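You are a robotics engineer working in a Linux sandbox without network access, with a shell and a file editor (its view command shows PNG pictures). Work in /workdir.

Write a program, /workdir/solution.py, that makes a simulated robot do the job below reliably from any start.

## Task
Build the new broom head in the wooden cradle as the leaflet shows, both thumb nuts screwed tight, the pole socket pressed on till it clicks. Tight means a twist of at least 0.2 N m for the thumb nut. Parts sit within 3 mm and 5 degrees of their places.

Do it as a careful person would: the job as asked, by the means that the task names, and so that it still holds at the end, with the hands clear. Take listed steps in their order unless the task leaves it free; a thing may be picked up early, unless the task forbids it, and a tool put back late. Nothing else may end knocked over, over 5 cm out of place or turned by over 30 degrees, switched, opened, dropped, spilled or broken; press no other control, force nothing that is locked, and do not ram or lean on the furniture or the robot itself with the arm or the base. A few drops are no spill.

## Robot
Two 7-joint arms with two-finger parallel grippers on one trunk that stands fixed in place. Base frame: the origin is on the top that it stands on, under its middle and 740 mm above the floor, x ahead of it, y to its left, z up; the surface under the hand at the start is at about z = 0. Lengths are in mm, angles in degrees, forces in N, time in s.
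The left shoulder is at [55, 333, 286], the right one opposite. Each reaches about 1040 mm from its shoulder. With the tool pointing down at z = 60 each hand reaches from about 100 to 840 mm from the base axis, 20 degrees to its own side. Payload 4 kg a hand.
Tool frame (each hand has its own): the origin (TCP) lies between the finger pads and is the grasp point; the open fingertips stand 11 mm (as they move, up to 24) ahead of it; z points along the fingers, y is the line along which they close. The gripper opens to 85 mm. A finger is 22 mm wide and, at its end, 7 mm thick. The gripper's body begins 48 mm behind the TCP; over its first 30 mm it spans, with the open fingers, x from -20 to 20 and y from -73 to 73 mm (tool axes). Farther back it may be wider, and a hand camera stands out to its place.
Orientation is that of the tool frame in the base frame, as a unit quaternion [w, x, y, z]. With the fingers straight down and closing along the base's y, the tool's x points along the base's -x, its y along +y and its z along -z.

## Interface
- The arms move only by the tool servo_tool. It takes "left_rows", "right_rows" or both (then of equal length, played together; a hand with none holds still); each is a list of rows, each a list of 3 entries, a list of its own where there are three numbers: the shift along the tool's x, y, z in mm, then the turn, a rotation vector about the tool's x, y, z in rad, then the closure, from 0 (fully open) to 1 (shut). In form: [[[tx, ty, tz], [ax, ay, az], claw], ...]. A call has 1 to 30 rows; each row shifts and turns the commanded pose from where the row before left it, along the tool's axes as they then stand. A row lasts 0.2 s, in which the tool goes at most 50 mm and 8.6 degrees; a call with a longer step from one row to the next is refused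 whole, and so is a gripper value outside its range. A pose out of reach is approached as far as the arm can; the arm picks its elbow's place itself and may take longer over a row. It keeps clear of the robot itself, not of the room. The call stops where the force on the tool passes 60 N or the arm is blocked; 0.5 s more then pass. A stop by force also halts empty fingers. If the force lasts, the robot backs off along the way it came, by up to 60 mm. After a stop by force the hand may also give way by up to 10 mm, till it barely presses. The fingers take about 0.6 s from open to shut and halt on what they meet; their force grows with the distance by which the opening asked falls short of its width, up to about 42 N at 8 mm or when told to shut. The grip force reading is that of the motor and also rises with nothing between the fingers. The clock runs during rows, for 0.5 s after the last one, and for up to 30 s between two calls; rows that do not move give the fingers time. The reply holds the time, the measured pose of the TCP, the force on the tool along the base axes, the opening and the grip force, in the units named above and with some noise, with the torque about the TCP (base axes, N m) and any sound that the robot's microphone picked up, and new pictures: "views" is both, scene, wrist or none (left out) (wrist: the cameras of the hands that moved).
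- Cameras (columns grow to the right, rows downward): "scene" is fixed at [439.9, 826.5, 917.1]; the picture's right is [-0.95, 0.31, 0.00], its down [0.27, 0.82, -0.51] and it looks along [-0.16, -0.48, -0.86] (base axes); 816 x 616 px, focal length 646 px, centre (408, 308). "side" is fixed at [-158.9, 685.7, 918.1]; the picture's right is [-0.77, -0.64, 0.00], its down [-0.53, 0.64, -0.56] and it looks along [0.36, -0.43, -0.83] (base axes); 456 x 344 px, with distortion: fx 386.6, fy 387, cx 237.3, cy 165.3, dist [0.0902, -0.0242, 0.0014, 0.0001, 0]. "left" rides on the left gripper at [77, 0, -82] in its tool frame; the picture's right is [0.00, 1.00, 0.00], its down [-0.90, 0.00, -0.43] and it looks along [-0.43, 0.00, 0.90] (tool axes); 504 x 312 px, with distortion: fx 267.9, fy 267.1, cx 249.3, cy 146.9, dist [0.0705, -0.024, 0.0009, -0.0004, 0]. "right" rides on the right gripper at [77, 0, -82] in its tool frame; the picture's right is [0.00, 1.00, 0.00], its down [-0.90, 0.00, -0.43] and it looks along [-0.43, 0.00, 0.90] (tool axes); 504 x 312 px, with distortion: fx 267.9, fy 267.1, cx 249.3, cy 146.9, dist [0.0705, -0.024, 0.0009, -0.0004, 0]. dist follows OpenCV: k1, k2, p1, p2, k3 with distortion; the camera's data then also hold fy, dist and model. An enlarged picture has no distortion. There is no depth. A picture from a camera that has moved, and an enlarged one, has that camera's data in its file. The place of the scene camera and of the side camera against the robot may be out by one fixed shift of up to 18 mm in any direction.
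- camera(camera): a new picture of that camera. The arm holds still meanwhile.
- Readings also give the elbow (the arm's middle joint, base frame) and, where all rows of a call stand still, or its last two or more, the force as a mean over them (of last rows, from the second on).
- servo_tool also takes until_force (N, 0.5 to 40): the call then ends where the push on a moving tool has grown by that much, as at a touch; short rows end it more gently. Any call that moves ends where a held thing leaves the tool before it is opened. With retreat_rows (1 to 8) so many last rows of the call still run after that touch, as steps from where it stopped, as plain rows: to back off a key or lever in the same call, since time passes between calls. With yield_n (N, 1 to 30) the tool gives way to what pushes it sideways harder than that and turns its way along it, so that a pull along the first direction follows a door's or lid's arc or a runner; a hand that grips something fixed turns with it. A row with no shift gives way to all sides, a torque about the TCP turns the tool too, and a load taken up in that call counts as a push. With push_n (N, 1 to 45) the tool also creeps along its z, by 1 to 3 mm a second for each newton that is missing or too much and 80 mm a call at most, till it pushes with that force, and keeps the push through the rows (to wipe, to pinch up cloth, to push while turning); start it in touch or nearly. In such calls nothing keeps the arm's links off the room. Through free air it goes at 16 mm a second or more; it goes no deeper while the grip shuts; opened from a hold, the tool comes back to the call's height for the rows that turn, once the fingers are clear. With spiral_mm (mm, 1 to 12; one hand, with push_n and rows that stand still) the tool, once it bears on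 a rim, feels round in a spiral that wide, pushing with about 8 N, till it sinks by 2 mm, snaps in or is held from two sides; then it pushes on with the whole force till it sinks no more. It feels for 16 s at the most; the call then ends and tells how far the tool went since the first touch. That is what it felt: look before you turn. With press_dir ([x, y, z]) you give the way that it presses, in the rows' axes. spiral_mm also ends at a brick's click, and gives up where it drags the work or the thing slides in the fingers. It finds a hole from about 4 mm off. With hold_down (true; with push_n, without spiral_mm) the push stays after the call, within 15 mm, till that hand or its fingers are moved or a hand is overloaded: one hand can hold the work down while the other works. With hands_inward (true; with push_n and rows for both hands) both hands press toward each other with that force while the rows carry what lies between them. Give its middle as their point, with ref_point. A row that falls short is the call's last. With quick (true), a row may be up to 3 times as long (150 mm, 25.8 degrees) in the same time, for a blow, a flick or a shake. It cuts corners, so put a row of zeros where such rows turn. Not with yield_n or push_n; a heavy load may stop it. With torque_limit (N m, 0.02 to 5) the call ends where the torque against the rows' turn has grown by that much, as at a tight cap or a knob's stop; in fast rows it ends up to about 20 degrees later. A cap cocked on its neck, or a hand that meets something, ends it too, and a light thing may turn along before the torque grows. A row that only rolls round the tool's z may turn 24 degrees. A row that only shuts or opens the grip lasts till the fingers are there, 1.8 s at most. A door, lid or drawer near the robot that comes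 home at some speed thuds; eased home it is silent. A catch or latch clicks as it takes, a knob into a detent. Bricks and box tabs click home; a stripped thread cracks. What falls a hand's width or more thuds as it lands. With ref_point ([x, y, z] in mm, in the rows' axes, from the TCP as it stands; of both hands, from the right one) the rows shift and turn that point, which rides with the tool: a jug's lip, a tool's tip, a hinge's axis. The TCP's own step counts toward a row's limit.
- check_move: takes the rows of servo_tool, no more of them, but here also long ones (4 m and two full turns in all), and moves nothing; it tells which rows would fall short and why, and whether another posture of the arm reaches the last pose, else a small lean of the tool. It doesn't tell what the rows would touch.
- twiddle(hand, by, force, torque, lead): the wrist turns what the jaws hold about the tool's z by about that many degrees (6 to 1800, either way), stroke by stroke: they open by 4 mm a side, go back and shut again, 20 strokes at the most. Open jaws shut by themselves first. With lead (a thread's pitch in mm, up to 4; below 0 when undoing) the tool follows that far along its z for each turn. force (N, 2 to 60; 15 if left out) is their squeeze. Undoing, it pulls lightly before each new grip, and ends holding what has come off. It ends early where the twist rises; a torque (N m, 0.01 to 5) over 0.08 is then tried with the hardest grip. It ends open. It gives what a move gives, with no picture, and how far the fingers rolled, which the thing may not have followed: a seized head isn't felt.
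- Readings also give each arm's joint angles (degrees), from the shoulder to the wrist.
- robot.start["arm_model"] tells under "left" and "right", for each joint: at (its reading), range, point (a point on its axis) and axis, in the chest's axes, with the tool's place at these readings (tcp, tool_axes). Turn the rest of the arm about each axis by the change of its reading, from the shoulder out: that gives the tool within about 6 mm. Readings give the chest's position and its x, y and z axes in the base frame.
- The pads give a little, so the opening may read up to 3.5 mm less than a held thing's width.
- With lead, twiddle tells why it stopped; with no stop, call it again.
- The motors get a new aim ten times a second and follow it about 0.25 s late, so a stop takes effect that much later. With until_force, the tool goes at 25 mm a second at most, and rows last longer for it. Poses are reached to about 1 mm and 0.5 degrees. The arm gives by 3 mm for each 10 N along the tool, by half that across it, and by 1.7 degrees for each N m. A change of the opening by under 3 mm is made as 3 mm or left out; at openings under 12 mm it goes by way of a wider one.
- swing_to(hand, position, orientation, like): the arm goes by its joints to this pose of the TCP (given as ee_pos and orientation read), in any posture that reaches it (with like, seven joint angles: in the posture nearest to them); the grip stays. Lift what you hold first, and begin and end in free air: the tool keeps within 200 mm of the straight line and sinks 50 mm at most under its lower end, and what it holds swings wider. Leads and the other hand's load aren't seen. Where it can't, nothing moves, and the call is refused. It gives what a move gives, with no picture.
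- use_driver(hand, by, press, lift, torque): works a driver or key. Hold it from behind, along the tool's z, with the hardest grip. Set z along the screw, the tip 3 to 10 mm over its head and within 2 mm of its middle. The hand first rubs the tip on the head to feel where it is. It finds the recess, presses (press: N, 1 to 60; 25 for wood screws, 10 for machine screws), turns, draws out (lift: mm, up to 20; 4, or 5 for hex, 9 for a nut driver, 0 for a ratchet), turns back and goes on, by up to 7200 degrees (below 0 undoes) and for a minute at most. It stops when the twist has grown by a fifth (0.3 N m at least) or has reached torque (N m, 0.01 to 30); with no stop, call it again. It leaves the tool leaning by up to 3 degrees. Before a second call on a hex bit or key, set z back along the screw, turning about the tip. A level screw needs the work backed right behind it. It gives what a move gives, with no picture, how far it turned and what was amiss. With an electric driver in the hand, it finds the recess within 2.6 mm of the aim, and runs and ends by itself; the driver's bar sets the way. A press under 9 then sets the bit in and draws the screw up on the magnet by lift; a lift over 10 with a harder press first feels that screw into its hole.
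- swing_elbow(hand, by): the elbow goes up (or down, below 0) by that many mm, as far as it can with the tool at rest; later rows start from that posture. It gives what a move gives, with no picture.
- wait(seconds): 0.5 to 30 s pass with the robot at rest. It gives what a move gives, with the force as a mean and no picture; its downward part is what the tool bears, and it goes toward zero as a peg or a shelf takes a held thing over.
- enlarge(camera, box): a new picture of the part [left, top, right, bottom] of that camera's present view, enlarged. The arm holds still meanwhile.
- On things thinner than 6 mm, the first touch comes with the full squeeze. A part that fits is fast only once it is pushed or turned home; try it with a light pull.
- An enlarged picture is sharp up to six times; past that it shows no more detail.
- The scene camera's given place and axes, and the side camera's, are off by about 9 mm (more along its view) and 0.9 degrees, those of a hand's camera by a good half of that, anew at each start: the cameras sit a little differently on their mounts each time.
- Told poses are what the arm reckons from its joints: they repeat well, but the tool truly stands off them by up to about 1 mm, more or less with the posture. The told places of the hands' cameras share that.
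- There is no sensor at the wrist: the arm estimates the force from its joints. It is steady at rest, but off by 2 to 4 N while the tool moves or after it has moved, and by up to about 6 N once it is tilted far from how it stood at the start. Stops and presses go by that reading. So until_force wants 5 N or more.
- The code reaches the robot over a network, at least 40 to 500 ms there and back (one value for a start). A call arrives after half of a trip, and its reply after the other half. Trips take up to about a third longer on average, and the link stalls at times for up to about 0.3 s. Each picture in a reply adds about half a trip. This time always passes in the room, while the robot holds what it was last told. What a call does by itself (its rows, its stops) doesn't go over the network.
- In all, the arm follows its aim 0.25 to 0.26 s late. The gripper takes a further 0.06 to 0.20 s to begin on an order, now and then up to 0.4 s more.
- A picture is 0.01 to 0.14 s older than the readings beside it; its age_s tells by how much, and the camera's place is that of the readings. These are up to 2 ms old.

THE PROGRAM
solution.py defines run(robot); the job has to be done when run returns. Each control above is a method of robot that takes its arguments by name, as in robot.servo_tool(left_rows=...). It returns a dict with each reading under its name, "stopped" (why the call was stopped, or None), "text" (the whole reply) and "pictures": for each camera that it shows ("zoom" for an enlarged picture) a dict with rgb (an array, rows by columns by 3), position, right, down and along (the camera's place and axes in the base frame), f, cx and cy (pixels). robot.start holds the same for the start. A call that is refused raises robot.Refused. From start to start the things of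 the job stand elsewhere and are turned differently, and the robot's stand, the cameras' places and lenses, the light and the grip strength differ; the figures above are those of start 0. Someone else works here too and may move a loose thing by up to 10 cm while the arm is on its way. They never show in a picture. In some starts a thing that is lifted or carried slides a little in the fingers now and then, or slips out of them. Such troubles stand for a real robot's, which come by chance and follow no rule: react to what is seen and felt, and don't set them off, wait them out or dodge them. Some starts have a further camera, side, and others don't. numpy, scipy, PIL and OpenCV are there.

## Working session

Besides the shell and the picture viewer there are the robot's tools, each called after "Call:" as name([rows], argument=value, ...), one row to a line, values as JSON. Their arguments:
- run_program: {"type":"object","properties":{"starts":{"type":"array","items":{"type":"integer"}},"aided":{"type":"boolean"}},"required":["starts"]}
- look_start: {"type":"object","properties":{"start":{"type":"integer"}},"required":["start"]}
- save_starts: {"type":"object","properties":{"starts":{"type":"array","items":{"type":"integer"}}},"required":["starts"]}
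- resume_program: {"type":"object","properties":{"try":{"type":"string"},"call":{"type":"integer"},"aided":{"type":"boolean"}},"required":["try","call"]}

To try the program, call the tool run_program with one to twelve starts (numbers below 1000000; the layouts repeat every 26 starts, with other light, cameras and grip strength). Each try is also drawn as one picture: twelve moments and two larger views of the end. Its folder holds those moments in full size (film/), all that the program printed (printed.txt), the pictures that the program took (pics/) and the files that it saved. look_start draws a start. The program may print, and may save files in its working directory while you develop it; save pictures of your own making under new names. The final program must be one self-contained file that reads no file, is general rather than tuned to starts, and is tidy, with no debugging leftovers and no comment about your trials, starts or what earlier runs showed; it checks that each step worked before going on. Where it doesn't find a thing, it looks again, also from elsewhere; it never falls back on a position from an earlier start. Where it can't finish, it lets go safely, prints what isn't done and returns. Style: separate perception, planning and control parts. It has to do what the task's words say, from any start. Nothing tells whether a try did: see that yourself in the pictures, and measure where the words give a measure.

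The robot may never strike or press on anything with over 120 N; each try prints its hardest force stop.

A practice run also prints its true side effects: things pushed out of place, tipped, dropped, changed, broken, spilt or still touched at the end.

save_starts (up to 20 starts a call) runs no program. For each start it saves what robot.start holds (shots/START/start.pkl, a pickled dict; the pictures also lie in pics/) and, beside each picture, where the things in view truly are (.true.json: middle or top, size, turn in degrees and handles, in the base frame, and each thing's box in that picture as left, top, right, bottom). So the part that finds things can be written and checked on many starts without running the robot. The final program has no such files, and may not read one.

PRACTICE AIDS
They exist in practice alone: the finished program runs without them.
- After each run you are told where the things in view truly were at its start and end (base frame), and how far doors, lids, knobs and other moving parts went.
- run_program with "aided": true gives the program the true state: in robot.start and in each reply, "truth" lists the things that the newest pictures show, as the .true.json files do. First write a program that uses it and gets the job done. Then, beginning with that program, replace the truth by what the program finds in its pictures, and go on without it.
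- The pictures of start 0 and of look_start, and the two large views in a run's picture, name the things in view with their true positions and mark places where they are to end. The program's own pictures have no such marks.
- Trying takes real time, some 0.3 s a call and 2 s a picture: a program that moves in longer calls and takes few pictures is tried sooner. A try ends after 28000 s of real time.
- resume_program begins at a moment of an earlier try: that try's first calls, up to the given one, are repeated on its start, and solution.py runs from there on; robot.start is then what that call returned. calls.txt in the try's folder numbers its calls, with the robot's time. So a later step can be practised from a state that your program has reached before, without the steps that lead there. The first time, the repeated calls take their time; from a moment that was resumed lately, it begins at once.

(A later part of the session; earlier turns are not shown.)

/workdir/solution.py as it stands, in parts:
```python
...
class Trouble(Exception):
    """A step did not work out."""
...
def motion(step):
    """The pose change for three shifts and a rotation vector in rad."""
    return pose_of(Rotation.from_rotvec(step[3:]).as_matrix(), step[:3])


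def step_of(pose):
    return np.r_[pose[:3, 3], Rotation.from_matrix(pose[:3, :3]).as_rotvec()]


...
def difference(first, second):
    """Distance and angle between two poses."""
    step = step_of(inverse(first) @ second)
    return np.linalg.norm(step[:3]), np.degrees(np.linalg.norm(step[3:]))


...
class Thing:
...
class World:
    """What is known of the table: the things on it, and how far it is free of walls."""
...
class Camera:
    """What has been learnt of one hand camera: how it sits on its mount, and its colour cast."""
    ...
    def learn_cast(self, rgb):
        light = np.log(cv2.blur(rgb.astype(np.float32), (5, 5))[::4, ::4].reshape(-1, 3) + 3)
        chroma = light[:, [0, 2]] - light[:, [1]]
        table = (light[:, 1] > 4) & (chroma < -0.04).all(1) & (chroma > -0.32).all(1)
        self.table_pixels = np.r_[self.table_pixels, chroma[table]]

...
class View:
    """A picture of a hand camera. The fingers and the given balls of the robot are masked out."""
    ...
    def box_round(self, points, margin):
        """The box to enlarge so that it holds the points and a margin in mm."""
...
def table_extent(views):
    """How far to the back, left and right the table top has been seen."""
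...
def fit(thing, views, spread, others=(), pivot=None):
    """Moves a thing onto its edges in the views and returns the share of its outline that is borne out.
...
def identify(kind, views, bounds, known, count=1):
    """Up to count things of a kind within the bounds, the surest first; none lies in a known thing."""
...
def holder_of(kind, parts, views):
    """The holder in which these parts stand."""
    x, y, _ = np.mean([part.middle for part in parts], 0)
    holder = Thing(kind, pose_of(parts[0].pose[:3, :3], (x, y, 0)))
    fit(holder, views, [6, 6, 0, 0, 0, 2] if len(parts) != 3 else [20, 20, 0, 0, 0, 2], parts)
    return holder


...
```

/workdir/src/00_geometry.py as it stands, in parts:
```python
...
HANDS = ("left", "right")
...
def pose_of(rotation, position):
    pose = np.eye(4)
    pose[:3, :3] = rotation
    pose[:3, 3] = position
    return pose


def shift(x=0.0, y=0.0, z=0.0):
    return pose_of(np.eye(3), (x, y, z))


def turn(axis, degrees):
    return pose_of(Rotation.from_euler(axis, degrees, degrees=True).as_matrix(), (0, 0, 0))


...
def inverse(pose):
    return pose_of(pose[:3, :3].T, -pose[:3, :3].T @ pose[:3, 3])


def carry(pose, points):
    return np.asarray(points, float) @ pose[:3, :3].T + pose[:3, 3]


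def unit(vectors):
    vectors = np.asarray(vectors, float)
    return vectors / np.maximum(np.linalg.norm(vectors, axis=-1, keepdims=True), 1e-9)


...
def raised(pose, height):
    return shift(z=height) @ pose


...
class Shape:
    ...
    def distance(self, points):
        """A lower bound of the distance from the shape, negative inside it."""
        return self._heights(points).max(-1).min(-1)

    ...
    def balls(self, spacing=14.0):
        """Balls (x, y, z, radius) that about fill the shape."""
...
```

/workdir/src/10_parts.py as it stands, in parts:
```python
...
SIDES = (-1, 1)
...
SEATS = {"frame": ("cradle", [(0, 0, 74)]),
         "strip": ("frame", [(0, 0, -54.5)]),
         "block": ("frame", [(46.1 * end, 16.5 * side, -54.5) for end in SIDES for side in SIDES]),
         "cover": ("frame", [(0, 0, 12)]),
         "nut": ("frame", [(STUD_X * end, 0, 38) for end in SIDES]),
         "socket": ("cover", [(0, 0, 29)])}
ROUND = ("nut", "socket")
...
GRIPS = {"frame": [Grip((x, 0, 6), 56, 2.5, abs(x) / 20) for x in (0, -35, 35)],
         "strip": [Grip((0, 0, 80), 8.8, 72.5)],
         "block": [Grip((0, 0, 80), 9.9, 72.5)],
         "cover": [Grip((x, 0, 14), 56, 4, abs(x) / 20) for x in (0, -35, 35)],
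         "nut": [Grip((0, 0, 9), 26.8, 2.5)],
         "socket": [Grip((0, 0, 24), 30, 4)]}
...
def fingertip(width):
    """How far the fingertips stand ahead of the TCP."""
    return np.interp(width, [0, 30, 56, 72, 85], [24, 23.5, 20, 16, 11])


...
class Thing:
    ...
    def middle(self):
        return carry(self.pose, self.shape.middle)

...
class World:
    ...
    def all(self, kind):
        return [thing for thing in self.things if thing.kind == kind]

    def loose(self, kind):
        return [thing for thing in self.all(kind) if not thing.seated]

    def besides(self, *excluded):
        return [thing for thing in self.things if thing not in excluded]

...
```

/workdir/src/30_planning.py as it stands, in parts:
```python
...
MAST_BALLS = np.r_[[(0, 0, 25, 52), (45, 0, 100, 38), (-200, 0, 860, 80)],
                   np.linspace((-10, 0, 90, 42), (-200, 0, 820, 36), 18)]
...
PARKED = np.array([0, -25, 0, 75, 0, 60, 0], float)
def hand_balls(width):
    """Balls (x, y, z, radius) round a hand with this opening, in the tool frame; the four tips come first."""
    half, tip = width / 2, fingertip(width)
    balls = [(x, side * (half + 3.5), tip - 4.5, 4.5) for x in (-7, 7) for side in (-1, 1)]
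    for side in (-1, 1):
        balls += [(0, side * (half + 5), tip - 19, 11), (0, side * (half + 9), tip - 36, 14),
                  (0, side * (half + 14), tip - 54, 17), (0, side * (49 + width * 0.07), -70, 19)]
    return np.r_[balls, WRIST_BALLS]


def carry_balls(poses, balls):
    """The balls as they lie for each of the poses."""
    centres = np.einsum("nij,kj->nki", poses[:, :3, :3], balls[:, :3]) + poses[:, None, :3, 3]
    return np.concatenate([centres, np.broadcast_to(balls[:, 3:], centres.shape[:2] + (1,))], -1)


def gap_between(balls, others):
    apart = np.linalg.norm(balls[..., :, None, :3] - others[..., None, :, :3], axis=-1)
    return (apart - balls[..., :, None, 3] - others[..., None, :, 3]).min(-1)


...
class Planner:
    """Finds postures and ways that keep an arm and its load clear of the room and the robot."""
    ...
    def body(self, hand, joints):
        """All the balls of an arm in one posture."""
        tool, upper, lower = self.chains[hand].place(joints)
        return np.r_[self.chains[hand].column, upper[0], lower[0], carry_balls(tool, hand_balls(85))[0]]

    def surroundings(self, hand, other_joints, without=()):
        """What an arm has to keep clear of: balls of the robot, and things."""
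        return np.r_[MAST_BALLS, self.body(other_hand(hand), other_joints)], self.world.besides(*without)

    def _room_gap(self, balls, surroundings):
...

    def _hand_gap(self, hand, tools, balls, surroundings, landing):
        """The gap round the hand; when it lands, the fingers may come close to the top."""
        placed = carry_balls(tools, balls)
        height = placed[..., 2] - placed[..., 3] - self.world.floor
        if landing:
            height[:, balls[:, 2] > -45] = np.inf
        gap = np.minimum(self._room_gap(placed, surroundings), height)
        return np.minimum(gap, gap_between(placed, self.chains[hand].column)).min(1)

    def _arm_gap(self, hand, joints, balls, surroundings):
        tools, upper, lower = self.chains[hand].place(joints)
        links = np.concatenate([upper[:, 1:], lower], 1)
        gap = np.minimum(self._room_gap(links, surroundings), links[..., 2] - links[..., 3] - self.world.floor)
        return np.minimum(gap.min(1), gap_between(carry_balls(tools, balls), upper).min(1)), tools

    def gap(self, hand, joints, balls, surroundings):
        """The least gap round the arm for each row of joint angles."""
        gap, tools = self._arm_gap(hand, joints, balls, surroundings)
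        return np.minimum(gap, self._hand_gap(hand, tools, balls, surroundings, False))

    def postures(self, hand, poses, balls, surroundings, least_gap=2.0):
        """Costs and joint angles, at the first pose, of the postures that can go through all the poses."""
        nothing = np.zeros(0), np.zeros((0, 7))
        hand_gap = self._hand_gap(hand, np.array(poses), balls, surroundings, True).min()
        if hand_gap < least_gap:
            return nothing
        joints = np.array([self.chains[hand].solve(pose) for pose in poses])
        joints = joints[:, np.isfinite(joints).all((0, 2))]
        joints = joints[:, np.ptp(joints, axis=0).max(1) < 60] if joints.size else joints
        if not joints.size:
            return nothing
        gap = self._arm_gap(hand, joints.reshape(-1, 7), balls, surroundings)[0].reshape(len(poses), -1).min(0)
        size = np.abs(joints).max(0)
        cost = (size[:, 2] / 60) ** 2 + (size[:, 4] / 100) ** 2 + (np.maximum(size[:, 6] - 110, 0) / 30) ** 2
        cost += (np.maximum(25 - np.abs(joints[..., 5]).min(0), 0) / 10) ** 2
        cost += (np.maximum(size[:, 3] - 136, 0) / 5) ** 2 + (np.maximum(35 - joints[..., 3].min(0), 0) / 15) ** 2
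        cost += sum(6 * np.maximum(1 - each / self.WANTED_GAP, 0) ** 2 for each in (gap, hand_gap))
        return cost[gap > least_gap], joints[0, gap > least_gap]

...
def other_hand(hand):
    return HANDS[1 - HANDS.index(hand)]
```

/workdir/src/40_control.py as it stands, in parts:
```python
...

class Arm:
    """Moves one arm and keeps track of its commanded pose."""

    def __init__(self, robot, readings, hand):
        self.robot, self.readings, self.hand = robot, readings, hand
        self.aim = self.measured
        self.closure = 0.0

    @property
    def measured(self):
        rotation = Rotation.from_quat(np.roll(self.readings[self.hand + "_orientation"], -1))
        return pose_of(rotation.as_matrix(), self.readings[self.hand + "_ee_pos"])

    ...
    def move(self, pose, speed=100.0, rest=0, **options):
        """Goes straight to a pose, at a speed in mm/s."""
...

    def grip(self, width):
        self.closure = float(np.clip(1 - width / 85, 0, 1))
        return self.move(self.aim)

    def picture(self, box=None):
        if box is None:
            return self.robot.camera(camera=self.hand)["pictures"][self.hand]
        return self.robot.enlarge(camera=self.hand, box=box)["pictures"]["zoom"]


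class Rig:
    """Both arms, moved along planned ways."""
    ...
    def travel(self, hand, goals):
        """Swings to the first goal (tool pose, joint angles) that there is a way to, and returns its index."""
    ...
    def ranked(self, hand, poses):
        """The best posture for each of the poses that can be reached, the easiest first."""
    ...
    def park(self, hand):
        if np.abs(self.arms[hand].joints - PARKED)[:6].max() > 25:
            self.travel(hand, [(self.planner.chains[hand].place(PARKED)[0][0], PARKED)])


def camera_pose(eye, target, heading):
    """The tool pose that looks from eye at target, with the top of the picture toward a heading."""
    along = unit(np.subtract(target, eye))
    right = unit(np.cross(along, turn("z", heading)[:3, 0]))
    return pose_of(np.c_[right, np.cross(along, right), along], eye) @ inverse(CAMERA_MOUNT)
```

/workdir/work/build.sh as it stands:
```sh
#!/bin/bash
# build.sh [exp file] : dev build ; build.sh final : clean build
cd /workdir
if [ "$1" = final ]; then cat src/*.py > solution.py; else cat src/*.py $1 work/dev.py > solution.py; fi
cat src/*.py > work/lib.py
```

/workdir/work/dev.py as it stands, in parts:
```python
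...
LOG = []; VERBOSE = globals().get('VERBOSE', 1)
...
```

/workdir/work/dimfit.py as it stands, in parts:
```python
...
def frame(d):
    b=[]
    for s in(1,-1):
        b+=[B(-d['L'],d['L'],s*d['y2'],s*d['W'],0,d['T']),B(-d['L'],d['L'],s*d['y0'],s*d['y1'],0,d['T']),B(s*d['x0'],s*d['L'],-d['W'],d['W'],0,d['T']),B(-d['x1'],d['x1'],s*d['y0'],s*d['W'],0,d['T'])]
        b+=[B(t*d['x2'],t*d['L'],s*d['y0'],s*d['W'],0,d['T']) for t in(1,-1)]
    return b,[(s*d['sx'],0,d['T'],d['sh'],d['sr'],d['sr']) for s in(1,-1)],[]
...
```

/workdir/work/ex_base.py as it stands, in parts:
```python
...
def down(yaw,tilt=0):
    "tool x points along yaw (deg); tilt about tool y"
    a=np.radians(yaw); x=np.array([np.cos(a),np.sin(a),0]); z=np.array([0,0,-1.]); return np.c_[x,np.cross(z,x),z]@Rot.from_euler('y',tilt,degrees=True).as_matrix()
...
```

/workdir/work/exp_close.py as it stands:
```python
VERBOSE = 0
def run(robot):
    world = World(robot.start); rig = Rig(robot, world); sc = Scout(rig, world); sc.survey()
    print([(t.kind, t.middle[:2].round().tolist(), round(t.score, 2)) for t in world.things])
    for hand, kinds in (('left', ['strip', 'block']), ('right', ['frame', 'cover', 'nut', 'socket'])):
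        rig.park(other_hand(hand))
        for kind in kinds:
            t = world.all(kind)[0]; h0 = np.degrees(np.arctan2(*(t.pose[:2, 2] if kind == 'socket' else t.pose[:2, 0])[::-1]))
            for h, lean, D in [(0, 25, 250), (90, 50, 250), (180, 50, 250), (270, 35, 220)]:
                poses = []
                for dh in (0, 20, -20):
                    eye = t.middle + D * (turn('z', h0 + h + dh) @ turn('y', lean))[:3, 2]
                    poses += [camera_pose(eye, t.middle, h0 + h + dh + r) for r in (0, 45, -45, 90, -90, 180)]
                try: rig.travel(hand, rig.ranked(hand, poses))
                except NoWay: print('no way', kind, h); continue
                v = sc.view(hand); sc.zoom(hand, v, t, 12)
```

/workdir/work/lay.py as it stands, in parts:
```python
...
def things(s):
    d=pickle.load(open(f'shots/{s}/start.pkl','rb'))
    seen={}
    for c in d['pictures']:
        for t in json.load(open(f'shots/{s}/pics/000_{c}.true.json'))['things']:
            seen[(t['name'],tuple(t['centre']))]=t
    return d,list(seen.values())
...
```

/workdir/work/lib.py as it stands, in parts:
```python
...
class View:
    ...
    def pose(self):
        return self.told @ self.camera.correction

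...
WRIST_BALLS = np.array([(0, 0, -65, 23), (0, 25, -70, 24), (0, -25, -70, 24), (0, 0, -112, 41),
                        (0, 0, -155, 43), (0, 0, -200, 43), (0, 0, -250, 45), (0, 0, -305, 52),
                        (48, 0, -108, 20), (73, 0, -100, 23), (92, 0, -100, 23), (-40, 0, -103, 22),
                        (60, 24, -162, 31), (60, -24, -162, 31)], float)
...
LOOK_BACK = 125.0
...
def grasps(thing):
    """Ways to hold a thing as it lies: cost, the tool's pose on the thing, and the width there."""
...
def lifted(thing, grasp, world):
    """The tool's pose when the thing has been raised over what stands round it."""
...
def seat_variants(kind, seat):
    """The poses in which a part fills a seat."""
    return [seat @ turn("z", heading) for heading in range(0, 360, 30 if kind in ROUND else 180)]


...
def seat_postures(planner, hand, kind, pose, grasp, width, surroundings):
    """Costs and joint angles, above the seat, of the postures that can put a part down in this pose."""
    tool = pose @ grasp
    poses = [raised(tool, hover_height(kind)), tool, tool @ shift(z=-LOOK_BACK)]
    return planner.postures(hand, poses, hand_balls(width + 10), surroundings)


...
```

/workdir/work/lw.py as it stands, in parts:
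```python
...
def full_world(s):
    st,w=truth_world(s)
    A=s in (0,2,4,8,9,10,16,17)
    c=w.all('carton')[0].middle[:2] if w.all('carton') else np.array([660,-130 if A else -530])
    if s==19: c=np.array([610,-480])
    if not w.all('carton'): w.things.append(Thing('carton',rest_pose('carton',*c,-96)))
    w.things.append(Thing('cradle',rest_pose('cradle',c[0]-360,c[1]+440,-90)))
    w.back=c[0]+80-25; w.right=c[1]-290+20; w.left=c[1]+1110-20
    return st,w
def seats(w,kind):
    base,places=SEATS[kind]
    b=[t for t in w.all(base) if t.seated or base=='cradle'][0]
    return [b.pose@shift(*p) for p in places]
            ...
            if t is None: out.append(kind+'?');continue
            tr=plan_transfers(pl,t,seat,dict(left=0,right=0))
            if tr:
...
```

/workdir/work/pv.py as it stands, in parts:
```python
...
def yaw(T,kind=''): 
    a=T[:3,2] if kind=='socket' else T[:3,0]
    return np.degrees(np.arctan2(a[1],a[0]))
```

```bash
cd /workdir && python3 - <<'EOF'
p='src/30_planning.py'; s=open(p).read()
a=s.index('    def _hand_gap('); b=s.index('    def _arm_gap(')
s=s[:a]+'''    def _hand_gaps(self, hand, tools, balls, surroundings):
        """The gap round each ball of the hand, and its height over the table, for each tool pose."""
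        placed = carry_balls(tools, balls)
        gaps = np.minimum(self._room_gap(placed, surroundings), gap_between(placed, self.chains[hand].column))
        return gaps, placed[..., 2] - placed[..., 3] - self.world.floor

'''+s[b:]
s=s.replace("return np.minimum(gap, self._hand_gap(hand, tools, balls, surroundings, False))","return np.minimum(gap, np.minimum(*self._hand_gaps(hand, tools, balls, surroundings)).min(1))")
s=s.replace('''        hand_gap = self._hand_gap(hand, np.array(poses), balls, surroundings, True).min()
        if hand_gap < least_gap:
            return nothing
''','''        gaps, heights = self._hand_gaps(hand, np.array(poses), balls, surroundings)
        fingers = balls[:, 2] > -45
        hand_gap = np.minimum(gaps, heights)[:, ~fingers].min()
        if min(hand_gap, gaps[:, fingers].min() + 2) < least_gap:
            return nothing
''')
open(p,'w').write(s)
EOF
work/build.sh work/exp_close.py; cd work; sed -i 's/if s==19: c=np.array(\[610,-480\])/if s==19: c=np.array([610,-480])\n    if s==10: c=np.array([630,-200])/' lw.py; python3 lw.py; python3 - <<'EOF'
from lw import *
for s in (0,3,4,9):
    st,w=full_world(s);pl=Planner(st,w)
    for kind in list(SEATS)[:-1]:
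        for seat in seats(w,kind):
            for t in w.loose(kind)[:1]: t.pose=seat;t.seated=True
    t=w.all('socket')[0];seat=seats(w,'socket')[0];print(s,t.middle,yaw(t.pose,'socket'))
    for c,g,wd in grasps(t):
        tool=t.pose@g;o=[]
        for h in HANDS:
            sur=pl.surroundings(h,PARKED,[t])
            o.append(pl.postures(h,[tool@shift(z=-LOOK_BACK),tool,lifted(t,g,w)],hand_balls(52),sur)[0].min(initial=99))
            o.append(min(seat_postures(pl,h,'socket',p,g,wd,sur)[0].min(initial=99) for p in seat_variants('socket',seat)))
        print('  ',round(c,1),'tilt',round(np.degrees(np.arccos(-tool[2,2]))),'cam up',tool[2,0]>0,np.round(o,1))
EOF
```

```text
0 fr:r2.8/15 st:l0.2 bl:l0.9 bl:l0.0 bl:l1.0/15 bl:l1.0/15 co:r1.0/15 nu:l0.0 nu:l0.0 socket:NONE[531.  52.] 2
1 fr:r0.0 st:r0.0 bl:r2.2/15 bl:r0.0 bl:r0.0 bl:r0.0 co:r1.0/15 nu:r0.0 nu:l0.0 so:r21.5/15 2
2 fr:l1.9/15 st:l0.2 bl:l0.9 bl:l0.0 bl:l0.7 bl:l0.0 co:l0.7 nu:l1.0/15 nu:r0.0 so:l12.8/60 2
3 fr:r0.0 st:l0.0 bl:r0.0 bl:l0.0 bl:r0.0 bl:r0.0 co:l1.0/15 nu:r0.0 nu:r1.3/15 socket:NONE[ 362. -336.] 2
4 fr:r0.1 st:l1.2/15 bl:l5.5/30 bl:l1.7/15 bl:l1.0/15 bl:l1.0/15 co:r0.4 nu:l1.0/15 nu:r0.0 socket:NONE[356. 156.] 3
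5 fr:l0.9/15 st:l0.0 bl:r0.0 bl:r0.0 bl:r0.0 bl:r0.0 co:l1.9 nu:l0.2 nu:l0.5 so:r12.6/30 3
6 fr:l0.0 st:l0.0 bl:r0.0 bl:r0.0 bl:r0.0 bl:r0.0 co:l2.3 nu:r1.3/15 nu:r0.0 so:r10.0/45 3
7 fr:r0.0 st:l0.0 bl:r0.0 bl:r0.0 bl:r0.0 bl:r0.0 co:r0.9/15 nu:r0.6 nu:r0.0 so:r12.1/45 2
8 fr:l0.7 st:l0.2 bl:l1.1/15 bl:l1.0/15 bl:l5.2/30 bl:r3.0/15 co:r2.2/15 nu:l0.0 nu:r0.0 so:l17.8/15 3
9 fr:l0.7 st:l0.2 bl:l1.1/15 bl:l0.1 bl:l3.8/30 bl:l1.8/15 co:l6.0/30 nu:r2.0/15 nu:r0.0 socket:NONE[234. 118.] 2
10 fr:r0.0 st:l0.7 bl:l1.8/15 bl:l0.6 bl:l0.5 bl:l0.0 co:l1.0/15 nu:l0.9 nu:l0.0 so:l22.5/15 2
11 fr:l0.0 st:l0.0 bl:r0.5 bl:l0.0 bl:r0.0 bl:l0.0 co:r0.3 nu:r0.0 nu:l1.0/15 so:l9.2/45 3
12 fr:l0.0 st:r0.0 bl:r0.0 bl:r0.0 bl:r0.0 bl:l0.0 co:r0.1 nu:l1.0/15 nu:r0.1 so:l18.2/15 2
13 fr:l0.0 st:l0.0 bl:r0.4 bl:r0.3 bl:r0.0 bl:r0.0 co:r1.7/15 nu:l0.4 nu:r0.3 so:l18.4/15 2
14 fr:l0.0 st:l0.0 bl:r0.0 bl:r0.0 bl:r0.0 bl:r0.0 co:r1.7/15 nu:l1.5/15 nu:r0.1 socket:NONE[ 384. -243.] 2
15 fr:l0.0 st:l0.0 bl:r1.9/15 bl:r0.0 bl:r0.0 bl:r0.0 co:l1.7 nu:l0.0 nu:r0.0 so:r10.5/45 2
16 fr:r0.0 st:l1.1/15 bl:l5.2/30 bl:l2.4/15 bl:l2.4/15 bl:l1.0/15 co:l1.3/15 nu:r1.0/15 nu:r4.3/15 socket:NONE[ 113. -186.] 3
17 fr:r2.7/15 st:l0.2 bl:l0.9 bl:l0.0 bl:l1.4/15 bl:l1.0/15 co:l0.3 nu:l0.0 nu:r0.0 so:r11.9/60 3
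18 fr:l0.5 st:l0.0 bl:r0.0 bl:l0.0 bl:r0.0 bl:l0.0 co:r0.5 nu:l0.2 nu:l1.6/15 so:l14.8/30 2
19 fr:r0.0 st:l0.0 bl:r1.1/15 bl:r0.6 bl:r0.0 bl:r0.0 co:l0.4 nu:l4.6/15 nu:l0.0 socket:NONE[ 297. -221.] 2
0 [531.   52.   14.8] -27.0
   8.8 tilt 45 cam up False [99.   1.  99.   0.3]
   8.8 tilt 45 cam up True [99.   0.  99.   0.3]
   9.6 tilt 60 cam up False [99.   0.7 99.   0.1]
   9.6 tilt 60 cam up True [99.   0.  99.   0.1]
   9.9 tilt 30 cam up False [99.   1.2 99.   0.1]
   9.9 tilt 30 cam up True [99.   1.8 99.   2.3]
   12.9 tilt 15 cam up False [99.   4.9 99.   4.6]
   12.9 tilt 15 cam up True [99.   5.1 99.   5.7]
   17.7 tilt 0 cam up True [99. 99. 99. 99.]
   17.7 tilt 0 cam up False [99. 99. 99. 99.]
3 [ 362.  -336.    14.8] -150.0
   8.8 tilt 45 cam up False [99.   0.5 99.   0.9]
   8.8 tilt 45 cam up True [99.   0.2 99.   0.1]
   9.6 tilt 60 cam up False [99.   0.2 99.   0.5]
   9.6 tilt 60 cam up True [99.   0.1 99.   0. ]
   9.9 tilt 30 cam up False [99.   1.3 99.   1.1]
   9.9 tilt 30 cam up True [99.   2.2 99.   2. ]
   12.9 tilt 15 cam up False [99.   5.1 99.   5. ]
   12.9 tilt 15 cam up True [99.   5.5 99.   5.2]
   17.7 tilt 0 cam up False [99.  99.   1.3 99. ]
   17.7 tilt 0 cam up True [99.  99.   0.6 99. ]
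4 [356.  156.   14.8] -116.00000000000001
   8.8 tilt 45 cam up False [99.   0.9 99.   0.2]
   8.8 tilt 45 cam up True [99.   0.  99.   0.2]
   9.6 tilt 60 cam up False [99.   0.7 99.   0.1]
   9.6 tilt 60 cam up True [99.   0.  99.   0.1]
   9.9 tilt 30 cam up False [99.   1.3 99.   1.1]
   9.9 tilt 30 cam up True [99.   1.8 99.   2.5]
   12.9 tilt 15 cam up False [99.   4.9 99.   4.6]
   12.9 tilt 15 cam up True [99.   5.  99.   5.8]
   17.7 tilt 0 cam up False [ 4.3 99.   6.3 99. ]
   17.7 tilt 0 cam up True [ 4.3 99.   4.1 99. ]
9 [234.  118.   14.8] 75.0
   8.8 tilt 45 cam up False [99.   0.7 99.   0.3]
   8.8 tilt 45 cam up True [99.   0.  99.   0.3]
   9.6 tilt 60 cam up False [99.   0.7 99.   0.1]
   9.6 tilt 60 cam up True [99.   0.  99.   0.1]
   9.9 tilt 30 cam up False [99.   1.2 99.   0.1]
   9.9 tilt 30 cam up True [99.   1.8 99.   2.3]
   12.9 tilt 15 cam up False [99.   4.9 99.   4.6]
   12.9 tilt 15 cam up True [99.   5.1 99.   5.7]
   17.7 tilt 0 cam up True [99. 99. 99. 99.]
   17.7 tilt 0 cam up False [ 0.9 99.   2.3 99. ]
```

```bash
cd /workdir && cat > src/35_grasps.py <<'EOF'
LOOK_BACK = 125.0
# How far a part has to be above its seat to be free of it.
SEAT_DEPTH = {"frame": 8, "strip": 67, "block": 67, "cover": 37, "nut": 6, "socket": 17}


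class Transfer(NamedTuple):
    """A way to take a part somewhere: the tool's pose on the part, and the posture to look from first."""
    cost: float
    hand: str
    grasp: np.ndarray
    width: float
    joints: np.ndarray


def opening_for(width):
    return min(width + 16, 85.0)


def closing_directions(thing, grip):
    """The lines along which the fingers may close on a thing as it lies."""
    axis = thing.pose[:3, 2]
    if thing.kind not in ROUND:
        lines = [thing.pose[:3, :3] @ grip.across]
    elif abs(axis[2]) > 0.7:
        lines = [thing.pose[:3, :3] @ turn("z", heading)[:3, 0] for heading in range(0, 180, 30)]
    else:
        lines = [Rotation.from_rotvec(axis * roll, degrees=True).apply(unit(np.cross(axis, (0, 0, 1))))
                 for roll in (0, -12, 12, -24, 24)]
    return [side * line for line in lines for side in SIDES if abs(line[2]) < 0.6]


def slant(direction):
    """The angle of a direction from straight down."""
    return np.degrees(np.arccos(np.clip(-direction[2], -1, 1)))


def grasps(thing):
    """Ways to hold a thing as it lies: cost, the tool's pose on the thing, and the width there."""
    found = []
    depths = np.arange(12, -4, -0.5)
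    for grip in GRIPS[thing.kind]:
        point, half = carry(thing.pose, grip.point), opening_for(grip.width) / 2 + 7
        for across, tilt in itertools.product(closing_directions(thing, grip), range(-60, 61, 15)):
            ahead = unit(np.cross(across, (0, 0, -1)))
            tips = pose_of(np.c_[ahead, across, np.cross(ahead, across)], point) @ turn("y", tilt)
            corners = carry(tips, [[(x, y, depth) for x in (-11, 11) for y in (-half, half)] for depth in depths])
            free = ((corners[..., 2] > 2.5) & (carry(inverse(thing.pose), corners)[..., 2] > grip.floor)).all(1)
            grasp = inverse(thing.pose) @ tips @ shift(z=depths[free.argmax()] - fingertip(grip.width))
            wrist_gaps = thing.shape.distance(carry(grasp, WRIST_BALLS[:, :3])) - WRIST_BALLS[:, 3]
            if free.any() and wrist_gaps.min() > 0:
                cost = grip.cost + (slant(tips[:3, 2]) / 22) ** 2 + (across[2] / 0.25) ** 2
                found.append((cost, grasp, grip.width))
    return found


def lifted(thing, grasp, world):
    """The tool's pose when the thing has been raised over what stands round it."""
    near = [other for other in world.besides(thing) if other.kind not in ("leaflet", "carton")
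            and other.shape.distance(carry(inverse(other.pose), thing.corners)).min() < 45]
    level = max([0.0] + [other.corners[:, 2].max() for other in near]) + 25
    return raised(thing.pose @ grasp, max(level - thing.corners[:, 2].min(), 40))


def seat_variants(kind, seat):
    """The poses in which a part fills a seat."""
    return [seat @ turn("z", heading) for heading in range(0, 360, 30 if kind in ROUND else 180)]


def hover(kind, tool):
    """The tool's pose high over a seat, from where the part is lined up."""
    return raised(tool, SEAT_DEPTH[kind] + (30 if kind == "cover" else 50))


def landing_postures(planner, hand, kind, tool, width, surroundings):
    """Costs and joint angles, at the hover pose, of the postures that can put a part down at this tool pose."""
    poses = [hover(kind, tool), tool, tool @ shift(z=-LOOK_BACK)]
    return planner.postures(hand, poses, hand_balls(opening_for(width)), surroundings)


def plan_transfers(planner, thing, goals, hand_costs):
    """The easiest ways to take a thing to one of the goal poses, the best first."""
    transfers, landing_costs = [], {}
    surroundings = {hand: planner.surroundings(hand, PARKED, [thing]) for hand in HANDS}

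    def landing_cost(hand, tool, width):
        key = (hand, *np.round(tool * [5, 5, 5, 0.2]).flat)
        if key not in landing_costs:
            costs = landing_postures(planner, hand, thing.kind, tool, width, surroundings[hand])[0]
            landing_costs[key] = costs.min(initial=np.inf)
        return landing_costs[key]

    options = [(cost + (slant((goals[0] @ grasp)[:3, 2]) / 22) ** 2, grasp, width)
               for cost, grasp, width in grasps(thing) if slant((goals[0] @ grasp)[:3, 2]) < 70]
    for grasp_cost, grasp, width in sorted(options, key=lambda option: option[0]):
        if len(transfers) > 2 and grasp_cost > transfers[0].cost:
            break
        tool = thing.pose @ grasp
        poses = [tool @ shift(z=-LOOK_BACK), tool, lifted(thing, grasp, planner.world)]
        for hand in HANDS:
            costs, joints = planner.postures(hand, poses, hand_balls(opening_for(width)), surroundings[hand])
            if len(costs):
                cost = (grasp_cost + hand_costs[hand] + costs.min()
                        + min(landing_cost(hand, goal @ grasp, width) for goal in goals))
                if np.isfinite(cost):
                    transfers.append(Transfer(cost, hand, grasp, width, joints[costs.argmin()]))
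        transfers.sort(key=lambda transfer: transfer.cost)
    return transfers


def staging_poses(thing, world):
    """Poses on free parts of the table where the thing could be laid as it lies now, the roomiest first."""
    spots = np.array(list(itertools.product(range(280, 481, 40), range(-480, 481, 40), [20])), float)
    room = np.min([other.shape.distance(carry(inverse(other.pose), spots)) - 0.4 * other.shape.high[2]
                   for other in world.besides(thing)], 0)
    room = np.minimum.reduce([room, world.back - spots[:, 0] - 100, world.left - spots[:, 1] - 100,
                              spots[:, 1] - world.right - 100])
    room -= np.linalg.norm(thing.shape.high - thing.shape.low) / 2
    centred = shift(*-thing.middle[:2]) @ thing.pose
    bearing = np.degrees(np.arctan2(thing.pose[1, 2], thing.pose[0, 2])) if thing.pose[2, 2] < 0.7 else 0.0
    for _ in range(3):
        x, y, _ = spots[(np.minimum(room, 120) - 0.1 * np.linalg.norm(spots - thing.middle, axis=1)).argmax()]
        for heading in (180, 135, -135, 90, -90):
            yield shift(x, y) @ turn("z", heading - bearing) @ centred
        room[np.linalg.norm(spots[:, :2] - (x, y), axis=1) < 120] = -np.inf


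def plan_move(planner, thing, goals, hand_costs):
    """Transfers and their goals: to the given goals, or else to a place on the table from which they are easier."""
    direct = plan_transfers(planner, thing, goals, hand_costs)
    limit = direct[0].cost - 6 if direct else np.inf
    if limit < 10 or thing.corners[:, 2].min() > 3:
        return direct, goals
    start = thing.pose
    for pose in staging_poses(thing, planner.world):
        thing.pose = pose
        onward = plan_transfers(planner, thing, goals, dict.fromkeys(HANDS, 0))
        thing.pose = start
        if onward and onward[0].cost < min(limit, 13):
            there = plan_transfers(planner, thing, [pose], hand_costs)
            if there:
                return there, [pose]
    return direct, goals


EOF
sed -i 's/"nut": ("frame", \[(STUD_X \* end, 0, 38) for end in SIDES\])/"nut": ("frame", [(STUD_X * end, 0, 43.5) for end in SIDES])/' src/10_parts.py
work/build.sh work/exp_close.py; cd work; python3 - <<'EOF'
s=open('lw.py').read()
s=s.replace("tr=plan_transfers(pl,t,seat,dict(left=0,right=0))","goals=seat_variants(kind,seat);tr,g=plan_move(pl,t,goals,dict(left=0,right=0))\n            if g is not goals: out.append(f'VIA{g[0][:2,3].round()}{yaw(g[0],kind):.0f}:{tr[0].hand[0]}{tr[0].cost:.1f}');t.pose=g[0];tr,g=plan_move(pl,t,goals,dict(left=0,right=0));assert g is goals")
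open('lw.py','w').write(s)
EOF
python3 lw.py
```

```text
0 fr:r2.8/15 st:l0.2 bl:l0.9 block:NONE[221. 594.] bl:l1.0/15 block:NONE[191. 499.] co:r1.0/15 nu:l0.0 nu:l0.0 VIA[ 430. -160.]180:r2.2 so:l9.7/45 3
1 fr:r0.0 st:r0.0 bl:r2.2/15 block:NONE[235. 258.] bl:r0.0 block:NONE[218. 160.] co:r1.0/15 nu:r0.0 nu:l0.0 VIA[ 301. -461.]135:r1.5 so:l11.2/32 3
2 fr:l1.9/15 st:l0.2 bl:l0.9 block:NONE[257. 634.] bl:l0.7 block:NONE[269. 535.] co:l0.7 nu:l0.9/15 nu:r0.0 so:l10.6/46 2
3 fr:r0.0 st:l0.0 bl:r0.0 block:NONE[335. 269.] bl:r0.0 block:NONE[326. 170.] co:l1.0/15 nu:r0.0 nu:r1.3/15 VIA[ 301. -461.]135:r0.9 so:l11.2/32 3
4 fr:r0.1 st:l1.2/15 bl:l5.5/30 block:NONE[245. 602.] bl:l1.0/15 block:NONE[203. 512.] co:r0.4 nu:l1.0/15 nu:r0.0 so:l15.6/32 3
5 fr:l0.9/15 st:l0.0 bl:r0.0 block:NONE[256. 262.] bl:r0.0 block:NONE[238. 164.] co:l1.9 nu:l0.2 nu:l0.5 so:r10.9/46 3
6 fr:l0.0 st:l0.0 bl:r0.0 block:NONE[278. 228.] bl:r0.0 block:NONE[285. 129.] co:l2.3 nu:r1.3/15 nu:r0.0 so:r10.0/45 3
7 fr:r0.0 st:l0.0 bl:r0.0 block:NONE[277. 272.] bl:r0.0 block:NONE[306. 177.] co:r0.9/15 nu:r0.6 nu:r0.0 so:r10.7/46 2
8 fr:l0.7 st:l0.2 bl:l1.1/15 block:NONE[231. 461.] bl:l5.2/30 block:NONE[211. 363.] co:r2.2/15 nu:l0.0 nu:r0.0 VIA[ 310. -120.]180:l0.0 so:l10.3/45 4
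9 fr:l0.7 st:l0.2 bl:l1.1/15 block:NONE[212. 531.] bl:l3.8/30 block:NONE[204. 431.] co:l6.0/30 nu:r2.7/15 nu:r0.0 VIA[310. -40.]180:l0.9 so:r11.1/30 4
10 fr:r0.0 st:l0.7 bl:l1.8/15 block:NONE[358. 529.] bl:l0.5 block:NONE[341. 430.] co:l1.0/15 nu:l0.7 nu:l0.0 so:l13.7/32 2
11 fr:l0.0 st:l0.0 bl:r0.5 block:NONE[344. 290.] bl:r0.0 block:NONE[320. 193.] co:r0.3 nu:r0.0 nu:l1.0/15 so:l9.2/45 4
12 fr:l0.0 st:r0.0 bl:r0.0 block:NONE[230. 161.] bl:r0.0 block:NONE[177.  76.] co:r0.1 nu:l1.0/15 nu:r0.1 VIA[ 320. -510.]90:r1.1 so:l9.7/45 5
13 fr:l0.0 st:l0.0 bl:r0.4 block:NONE[164. 212.] bl:r0.0 block:NONE[227. 133.] co:r1.7/15 nu:l0.4 nu:r0.3 VIA[ 301. -461.]135:r0.9 so:l11.7/32 3
14 fr:l0.0 st:l0.0 bl:r0.0 block:NONE[210. 179.] bl:r0.0 block:NONE[206.  79.] co:r1.7/15 nu:l1.5/15 nu:r0.1 VIA[ 430. -480.]180:r1.3 so:r12.8/32 3
15 fr:l0.0 st:l0.0 bl:r1.9/15 block:NONE[218. 274.] bl:r0.0 block:NONE[244. 177.] co:l1.7 nu:l0.0 nu:r0.0 so:r10.5/45 3
16 fr:r0.0 st:l1.1/15 bl:l5.2/30 block:NONE[101. 604.] bl:l2.4/15 block:NONE[159. 522.] co:l1.3/15 nu:r1.0/15 nu:r4.3/15 VIA[ 301. -301.]135:l0.9 so:l9.4/45 5
17 fr:r2.7/15 st:l0.2 bl:l0.9 block:NONE[228. 570.] bl:l1.4/15 block:NONE[243. 471.] co:l0.3 nu:l0.0 nu:r0.0 so:r11.1/46 4
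18 fr:l0.4 st:l0.0 bl:r0.0 block:NONE[341. 275.] bl:r0.0 block:NONE[324. 176.] co:r0.5 nu:l0.2 nu:l1.6/15 so:l11.4/32 3
19 fr:r0.0 st:l0.0 bl:r1.1/15 block:NONE[286. 306.] bl:r0.0 block:NONE[238. 218.] co:l0.4 nu:l4.5/15 nu:l0.0 VIA[ 301. -501.]135:r4.7 so:l11.2/32 3
```

```bash
cd /workdir && python3 - <<'EOF'
p='src/30_planning.py'; s=open(p).read()
s=s.replace('''    """Balls (x, y, z, radius) round a hand with this opening, in the tool frame; the four tips come first."""''','''    """Balls (x, y, z, radius) round a hand with this opening, in the tool frame."""''')
s=s.replace('''    balls = [(x, side * (half + 3.5), tip - 4.5, 4.5) for x in (-7, 7) for side in (-1, 1)]
    for side in (-1, 1):
        balls += [(0, side * (half + 5), tip - 19, 11), (0, side * (half + 9), tip - 36, 14),''','''    balls = [(x, side * (half + 4), tip - back, radius)
             for x in (-6.5, 6.5) for side in SIDES for back, radius in ((4.5, 4.5), (14, 6))]
    for side in SIDES:
        balls += [(0, side * (half + 5), tip - 25, 11), (0, side * (half + 9), tip - 38, 14),''')
open(p,'w').write(s)
EOF
work/build.sh work/exp_close.py; cd work; python3 lw.py | grep -c NONE
cd /workdir; cat > src/50_scout.py <<'EOF'
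# ======================================================================================
# Looking round
# ======================================================================================

COUNTS = {"leaflet": 1, "carton": 1, "cradle": 1, "frame": 1, "cover": 1, "strip": 1, "block": 4, "socket": 1,
          "nut": 2}
DOWN = turn("x", 180)
# Stations (eye, target) for looking over the table; y counts toward the hand's own side.
FIRST_STATIONS = [((340, 130, 520), (450, 100, 0)), ((340, 230, 520), (370, 490, 0)), ((400, 230, 500), (200, 260, 0))]
FURTHER_STATIONS = [((300, 20, 480), (200, 60, 0)), ((300, 330, 480), (520, 330, 0)), ((380, 280, 480), (230, 560, 0))]
LEAST_SUPPORT = 0.35


class Scout:
    """Takes the hand cameras round the table and keeps the world up to date."""

    def __init__(self, rig, world):
        self.rig, self.world = rig, world
        self.cameras = {hand: Camera() for hand in HANDS}

    def _view(self, hand, picture):
        arm, other = self.rig.arms[hand], self.rig.arms[other_hand(hand)]
        robot = np.r_[MAST_BALLS, self.rig.planner.body(hand, arm.joints)[:15],
                      self.rig.planner.body(other.hand, other.joints)] * (1, 1, 1, 0.9)
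        if arm.measured[2, 3] > 265:
            self.cameras[hand].learn_cast(picture["rgb"])
        return View(picture, self.cameras[hand], arm.measured, arm.width, robot)

    def view(self, hand):
        return self._view(hand, self.rig.arms[hand].picture())

    def zoom(self, hand, whole, points, margin):
        """An enlarged view of points that show in the whole view just taken."""
        box = whole.box_round(points, margin)
        if box[2] - box[0] > 0.8 * whole.size[0]:
            return whole
        return View(self.rig.arms[hand].picture(box), whole.camera, whole.tool, self.rig.arms[hand].width, whole.robot)

    def view_from(self, hand, poses):
        """The view from the easiest of the tool poses in a list, or no view where none can be reached."""
        self.rig.park(other_hand(hand))
        try:
            self.rig.travel(hand, self.rig.ranked(hand, poses))
        except NoWay:
            return []
        return [self.view(hand)]

    # ---- The whole table

    def overlook(self, stations, views):
        """Adds views from the stations to the given ones, and widens the known table by what they show."""
        for hand, side in zip(HANDS, (1, -1)):
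            for station in stations:
                eye, target = np.multiply(station, (1, side, 1))
                views += self.view_from(hand, [camera_pose(eye, target, heading)
                                               for heading in (0, 25, -25, 155, 180, 205)])
            back, left, right = table_extent(views)
            self.world.back = max(self.world.back, back - 25)
            self.world.left, self.world.right = max(self.world.left, left - 80), min(self.world.right, right + 80)
        return views

    def take_stock(self, views, bounds=None):
        """Adds the missing things that the views show, and returns the kinds that are still missing."""
        world = self.world
        world.things = [thing for thing in world.things if not thing.kind.endswith("holder")]
        for kind, count in COUNTS.items():
            if len(world.all(kind)) < count:
                world.things += identify(kind, views, bounds or world.bounds, world.things, count - len(world.all(kind)))
        world.things += [holder_of(kind + " holder", world.all(kind), views) for kind in ("strip", "block")
                         if world.all(kind)]
        return [kind for kind, count in COUNTS.items() if len(world.all(kind)) < count]

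    def calibrate(self, hand, overviews):
        """Turns the hand over the empty cradle to learn how its camera sits, and returns the new views."""
        cradle, views = self.world.all("cradle")[0], []
        for heading, along, height in [(-135, 0, 250), (-45, 0, 160), (45, 0, 250), (135, 0, 160),
                                       (90, 70, 200), (-90, -70, 200)]:
            for extra in (0, 60, 140):
                pose = cradle.pose @ shift(along, 0, height + extra) @ turn("z", heading) @ DOWN
                found = self.view_from(hand, [pose @ turn("x", lean) for lean in (0, -12, 12)])
                views += found
                if found:
                    break
        earlier = [view for view in overviews if view.camera is self.cameras[hand]]
        if calibrate(views + earlier, cradle, self.world.besides(cradle)) < 0.5:
            raise Trouble(f"the {hand} camera could not be calibrated on the cradle")
        return views

    def survey(self):
        """Finds all the things on the table and calibrates both cameras."""
        views = [self._view(hand, self.rig.robot.start["pictures"][hand]) for hand in HANDS]
        if self.take_stock(self.overlook(FIRST_STATIONS, views)):
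            self.world.things = []
            self.take_stock(self.overlook(FURTHER_STATIONS, views))
        if not (self.world.all("cradle") and self.world.all("leaflet")):
            raise Trouble("the cradle and the leaflet were not both found")
        self.world.floor = 0.0
        for hand in HANDS[::-1]:
            views += self.calibrate(hand, views)
        self.world.things = self.world.all("cradle")
        self.take_stock(views)

    # ---- Single things

    def inspect(self, hand, thing):
        """Refines the pose of a thing in front of the hand; False where it is not seen there."""
        whole, others = self.view(hand), self.world.besides(thing)
        guesses = [Thing(thing.kind, thing.pose)]
        if thing.kind == "socket":
            guesses.append(Thing(thing.kind, shift(*thing.middle) @ turn("z", 180) @ shift(*-thing.middle) @ thing.pose))
        close = self.zoom(hand, whole, thing.corners, 12)
        for guess in guesses:
            fit(guess, [whole], [6, 6, 0, 0, 0, 0 if thing.kind == "nut" else 5], others)
            guess.score = fit(guess, [close], [1.5, 1.5, 0, 0, 0, 0 if thing.kind == "nut" else 2], others)
        best = max(guesses, key=lambda guess: guess.score)
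        thing.score = best.score
        if best.score > LEAST_SUPPORT:
            thing.pose = best.pose
        return best.score > LEAST_SUPPORT

    def line_up(self, hand, thing, held, base):
        """Measures how a thing sits in the hand (its pose in the tool frame) and where the part under it is."""
        whole = self.view(hand)
        thing.pose = whole.tool @ held
        close = self.zoom(hand, whole, thing.corners, 12)
        pivot = whole.tool @ shift(z=10)
        thing.score = fit(thing, [close], [5, 0, 5, 0, 5, 0], [], pivot)
        if base is not None:
            base.score = fit(base, [whole], [2, 2, 0, 0, 0, 0.7], self.world.besides(base))
        return inverse(whole.tool) @ thing.pose


EOF
cat > src/60_job.py <<'EOF'
# ======================================================================================
# The job
# ======================================================================================

SEARCH_OFFSETS = [(0.0, 0.0)] + [(radius * np.cos(angle), radius * np.sin(angle))
                                 for radius, count in ((0.8, 6), (1.6, 10))
                                 for angle in np.pi / 2 + np.arange(count) * 2 * np.pi / count]


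class Builder:
    """Puts the broom head together, part by part."""

    def __init__(self, robot):
        self.world = World(robot.start)
        self.rig = Rig(robot, self.world)
        self.scout = Scout(self.rig, self.world)
        self.hand = HANDS[0]

    def base_of(self, kind):
        return self.world.all(SEATS[kind][0])[0]

    def seat(self, kind, place):
        return self.base_of(kind).pose @ shift(*place)

    def approach(self, thing, transfer):
        """Brings the open hand in front of a thing and looks; False where the thing is not as it was known."""
        hand, known = transfer.hand, thing.pose
        self.rig.park(other_hand(hand))
        self.rig.arms[hand].grip(85)
        self.rig.travel(hand, [(known @ transfer.grasp @ shift(z=-LOOK_BACK), transfer.joints)])
        self.hand = hand
        if not self.scout.inspect(hand, thing):
            raise Trouble(f"the {thing.kind} is not where it was")
        distance, angle = difference(known, thing.pose)
        return distance < 12 and angle < 12

    def pick(self, thing, transfer):
        """Takes and lifts the thing in front of the hand, and returns its pose in the tool frame."""
        arm, tool = self.rig.arms[transfer.hand], thing.pose @ transfer.grasp
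        arm.closure = closure_for(opening_for(transfer.width))
        arm.move(tool @ shift(z=-45))
        arm.move(tool @ shift(z=-30), speed=40)
        if arm.home_in(tool, speed=25, until_force=10)["stopped"]:
            raise Trouble(f"the fingers met something on their way to the {thing.kind}")
        arm.grip(0)
        if abs(arm.width - transfer.width) > 3.5:
            raise Trouble(f"the fingers did not close on the {thing.kind}")
        slip = step_of(inverse(arm.measured) @ tool) * (1, 0, 1, 0, 1, 0)
        held = motion(slip) @ inverse(transfer.grasp)
        arm.move(raised(arm.aim, 35), speed=50)
        arm.move(raised(arm.aim, lifted(thing, transfer.grasp, self.world)[2, 3] - arm.aim[2, 3]))
        return held

    def carry_to(self, hand, thing, held, goals):
        """Takes the held thing over the easiest of the goal poses, and returns that one."""
        arm, balls = self.rig.arms[hand], thing.shape.balls()
        self.world.things.remove(thing)
        self.rig.loads[hand] = np.c_[carry(held, balls[:, :3]), balls[:, 3]]
        options = []
        for goal in goals:
            tool = goal @ inverse(held)
            costs, joints = landing_postures(self.rig.planner, hand, thing.kind, tool, arm.width,
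                                             self.rig.surroundings(hand))
            if len(costs):
                costs = costs + np.abs(joints - arm.joints).max(1) / 120
                options.append((costs.min(), goal, hover(thing.kind, tool), joints[costs.argmin()]))
        options.sort(key=lambda option: option[0])
        try:
            return options[self.rig.travel(hand, [option[2:] for option in options])][1]
        finally:
            self.world.things.append(thing)
            self.rig.loads[hand] = np.zeros((0, 4))

    def lower(self, arm, tool, depth):
        """Lowers the held part into a seat of this depth, and feels round for the way in where it meets a rim."""
        arm.move(raised(tool, depth + 16))
        arm.move(raised(tool, depth + 5), speed=30)
        for x, y in SEARCH_OFFSETS:
            target = shift(x, y) @ tool
            if x or y:
                arm.home_in(raised(target, arm.measured[2, 3] - tool[2, 3] + 4), speed=20)
            arm.touch_down(target)
            if arm.measured[2, 3] - tool[2, 3] < 2.5:
                return
        raise Trouble("the part did not go into its place")

    def release(self, hand):
        arm = self.rig.arms[hand]
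        arm.grip(opening_for(arm.width))
        arm.move(arm.aim @ shift(z=-35), speed=60)
        arm.closure = 0.0
        arm.move(arm.aim @ shift(z=35 - LOOK_BACK))

    def install(self, kind, place):
        for _ in range(6):
            seat = self.seat(kind, place)
            seats = seat_variants(kind, seat)
            hand_costs = {hand: 0.0 if hand == self.hand else 0.7 for hand in HANDS}
            plans = [(thing, *plan_move(self.rig.planner, thing, seats, hand_costs)) for thing in self.world.loose(kind)]
            thing, transfers, goals = min((plan for plan in plans if plan[1]), key=lambda plan: plan[1][0].cost)
            transfer = transfers[0]
            if not self.approach(thing, transfer):
                continue
            hand, arm = transfer.hand, self.rig.arms[transfer.hand]
            held = self.pick(thing, transfer)
            goal = self.carry_to(hand, thing, held, goals)
            if goals is seats:
                on_base = inverse(self.base_of(kind).pose) @ goal
                self.scout.line_up(hand, thing, held, None if kind == "frame" else self.base_of(kind))
                goal = self.base_of(kind).pose @ on_base
            self.lower(arm, goal @ inverse(held), SEAT_DEPTH[kind])
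            thing.pose = arm.measured @ held
            thing.pose[2, 3] = goal[2, 3]
            self.release(hand)
            self.scout.inspect(hand, thing)
            if goals is seats:
                thing.seated = True
                return thing

    def build(self):
        self.scout.survey()
        for kind, (_, places) in SEATS.items():
            for place in places:
                self.install(kind, place)


def run(robot):
    Builder(robot).build()
EOF
python3 - <<'EOF'
p='/workdir/src/40_control.py'; s=open(p).read()
s=s.replace('''class Arm:
    """Moves one arm''','''def closure_for(width):
    return float(np.clip(1 - width / 85, 0, 1))


class Arm:
    """Moves one arm''')
s=s.replace('''    def grip(self, width):
        self.closure = float(np.clip(1 - width / 85, 0, 1))
        return self.move(self.aim)
''','''    def home_in(self, pose, **options):
        """Goes to a pose from where the tool is measured to be, which takes out the drift of earlier moves."""
        self.aim = self.measured
        return self.move(pose, **options)

    def touch_down(self, pose):
        """Goes down to a little under a pose, or until it touches."""
        if self.measured[2, 3] - pose[2, 3] > 20:
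            if self.home_in(raised(pose, 16), speed=20, until_force=6)["stopped"]:
                return
        self.home_in(raised(pose, -3), speed=10, until_force=6)

    def grip(self, width):
        if self.closure != closure_for(width):
            self.closure = closure_for(width)
            self.move(self.aim)
''')
open(p,'w').write(s)
EOF
cat >> work/dev.py <<'EOF'
def _wrap(cls, name, show):
    f = getattr(cls, name)
    def g(self, *a, **k):
        pre = show(self, a, None, None)
        r = f(self, *a, **k); print(f'[{len(LOG)-1}]', name, show(self, a, r, pre)); return r
    setattr(cls, name, g)
def _st(T): return (step_of(T) * [1, 1, 1, 57.3, 57.3, 57.3]).round(1)
def _s_inspect(s, a, r, pre):
    t = a[1]
    if pre is None: return t.pose.copy()
    return f'{t.kind} {a[0][0]} sup {t.score:.2f} mid {t.middle} moved {_st(inverse(pre) @ t.pose)}'
def _s_line(s, a, r, pre):
    if pre is None: return (a[3].pose.copy() if a[3] is not None else np.eye(4))
    return f'{a[1].kind} sup {a[1].score:.2f} slid {_st(shift(z=-10) @ r @ inverse(a[2]) @ shift(z=10))}' + (f' base {a[3].score:.2f} {_st(inverse(pre) @ a[3].pose)}' if a[3] is not None else '')
def _s_touch(s, a, r, pre):
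    return 1 if pre is None else f'err {_st(inverse(a[0]) @ s.measured)} dz {s.measured[2,3]-a[0][2,3]:.1f} F {s.readings[s.hand+"_ft_force"]}'
_wrap(Scout, 'inspect', _s_inspect); _wrap(Scout, 'line_up', _s_line); _wrap(Arm, 'touch_down', _s_touch)
_wrap(Scout, 'take_stock', lambda s, a, r, pre: 1 if pre is None else f'missing {r} ' + ' '.join(f'{t.kind[:2]}{t.score:.2f}' for t in s.world.things))
_wrap(Builder, 'pick', lambda s, a, r, pre: 1 if pre is None else f'{a[1].hand} cost {a[1].cost:.1f} tilt {slant((a[0].pose @ a[1].grasp)[:3,2]):.0f} w {s.rig.arms[a[1].hand].width} t {s.rig.arms["left"].readings["clock"]:.0f}')
EOF
echo 'VERBOSE = 0' > work/exp0.py; work/build.sh work/exp0.py; python3 -c "import ast;ast.parse(open('solution.py').read())"; cd work; python3 -c "import lib"
```

```text
0
```

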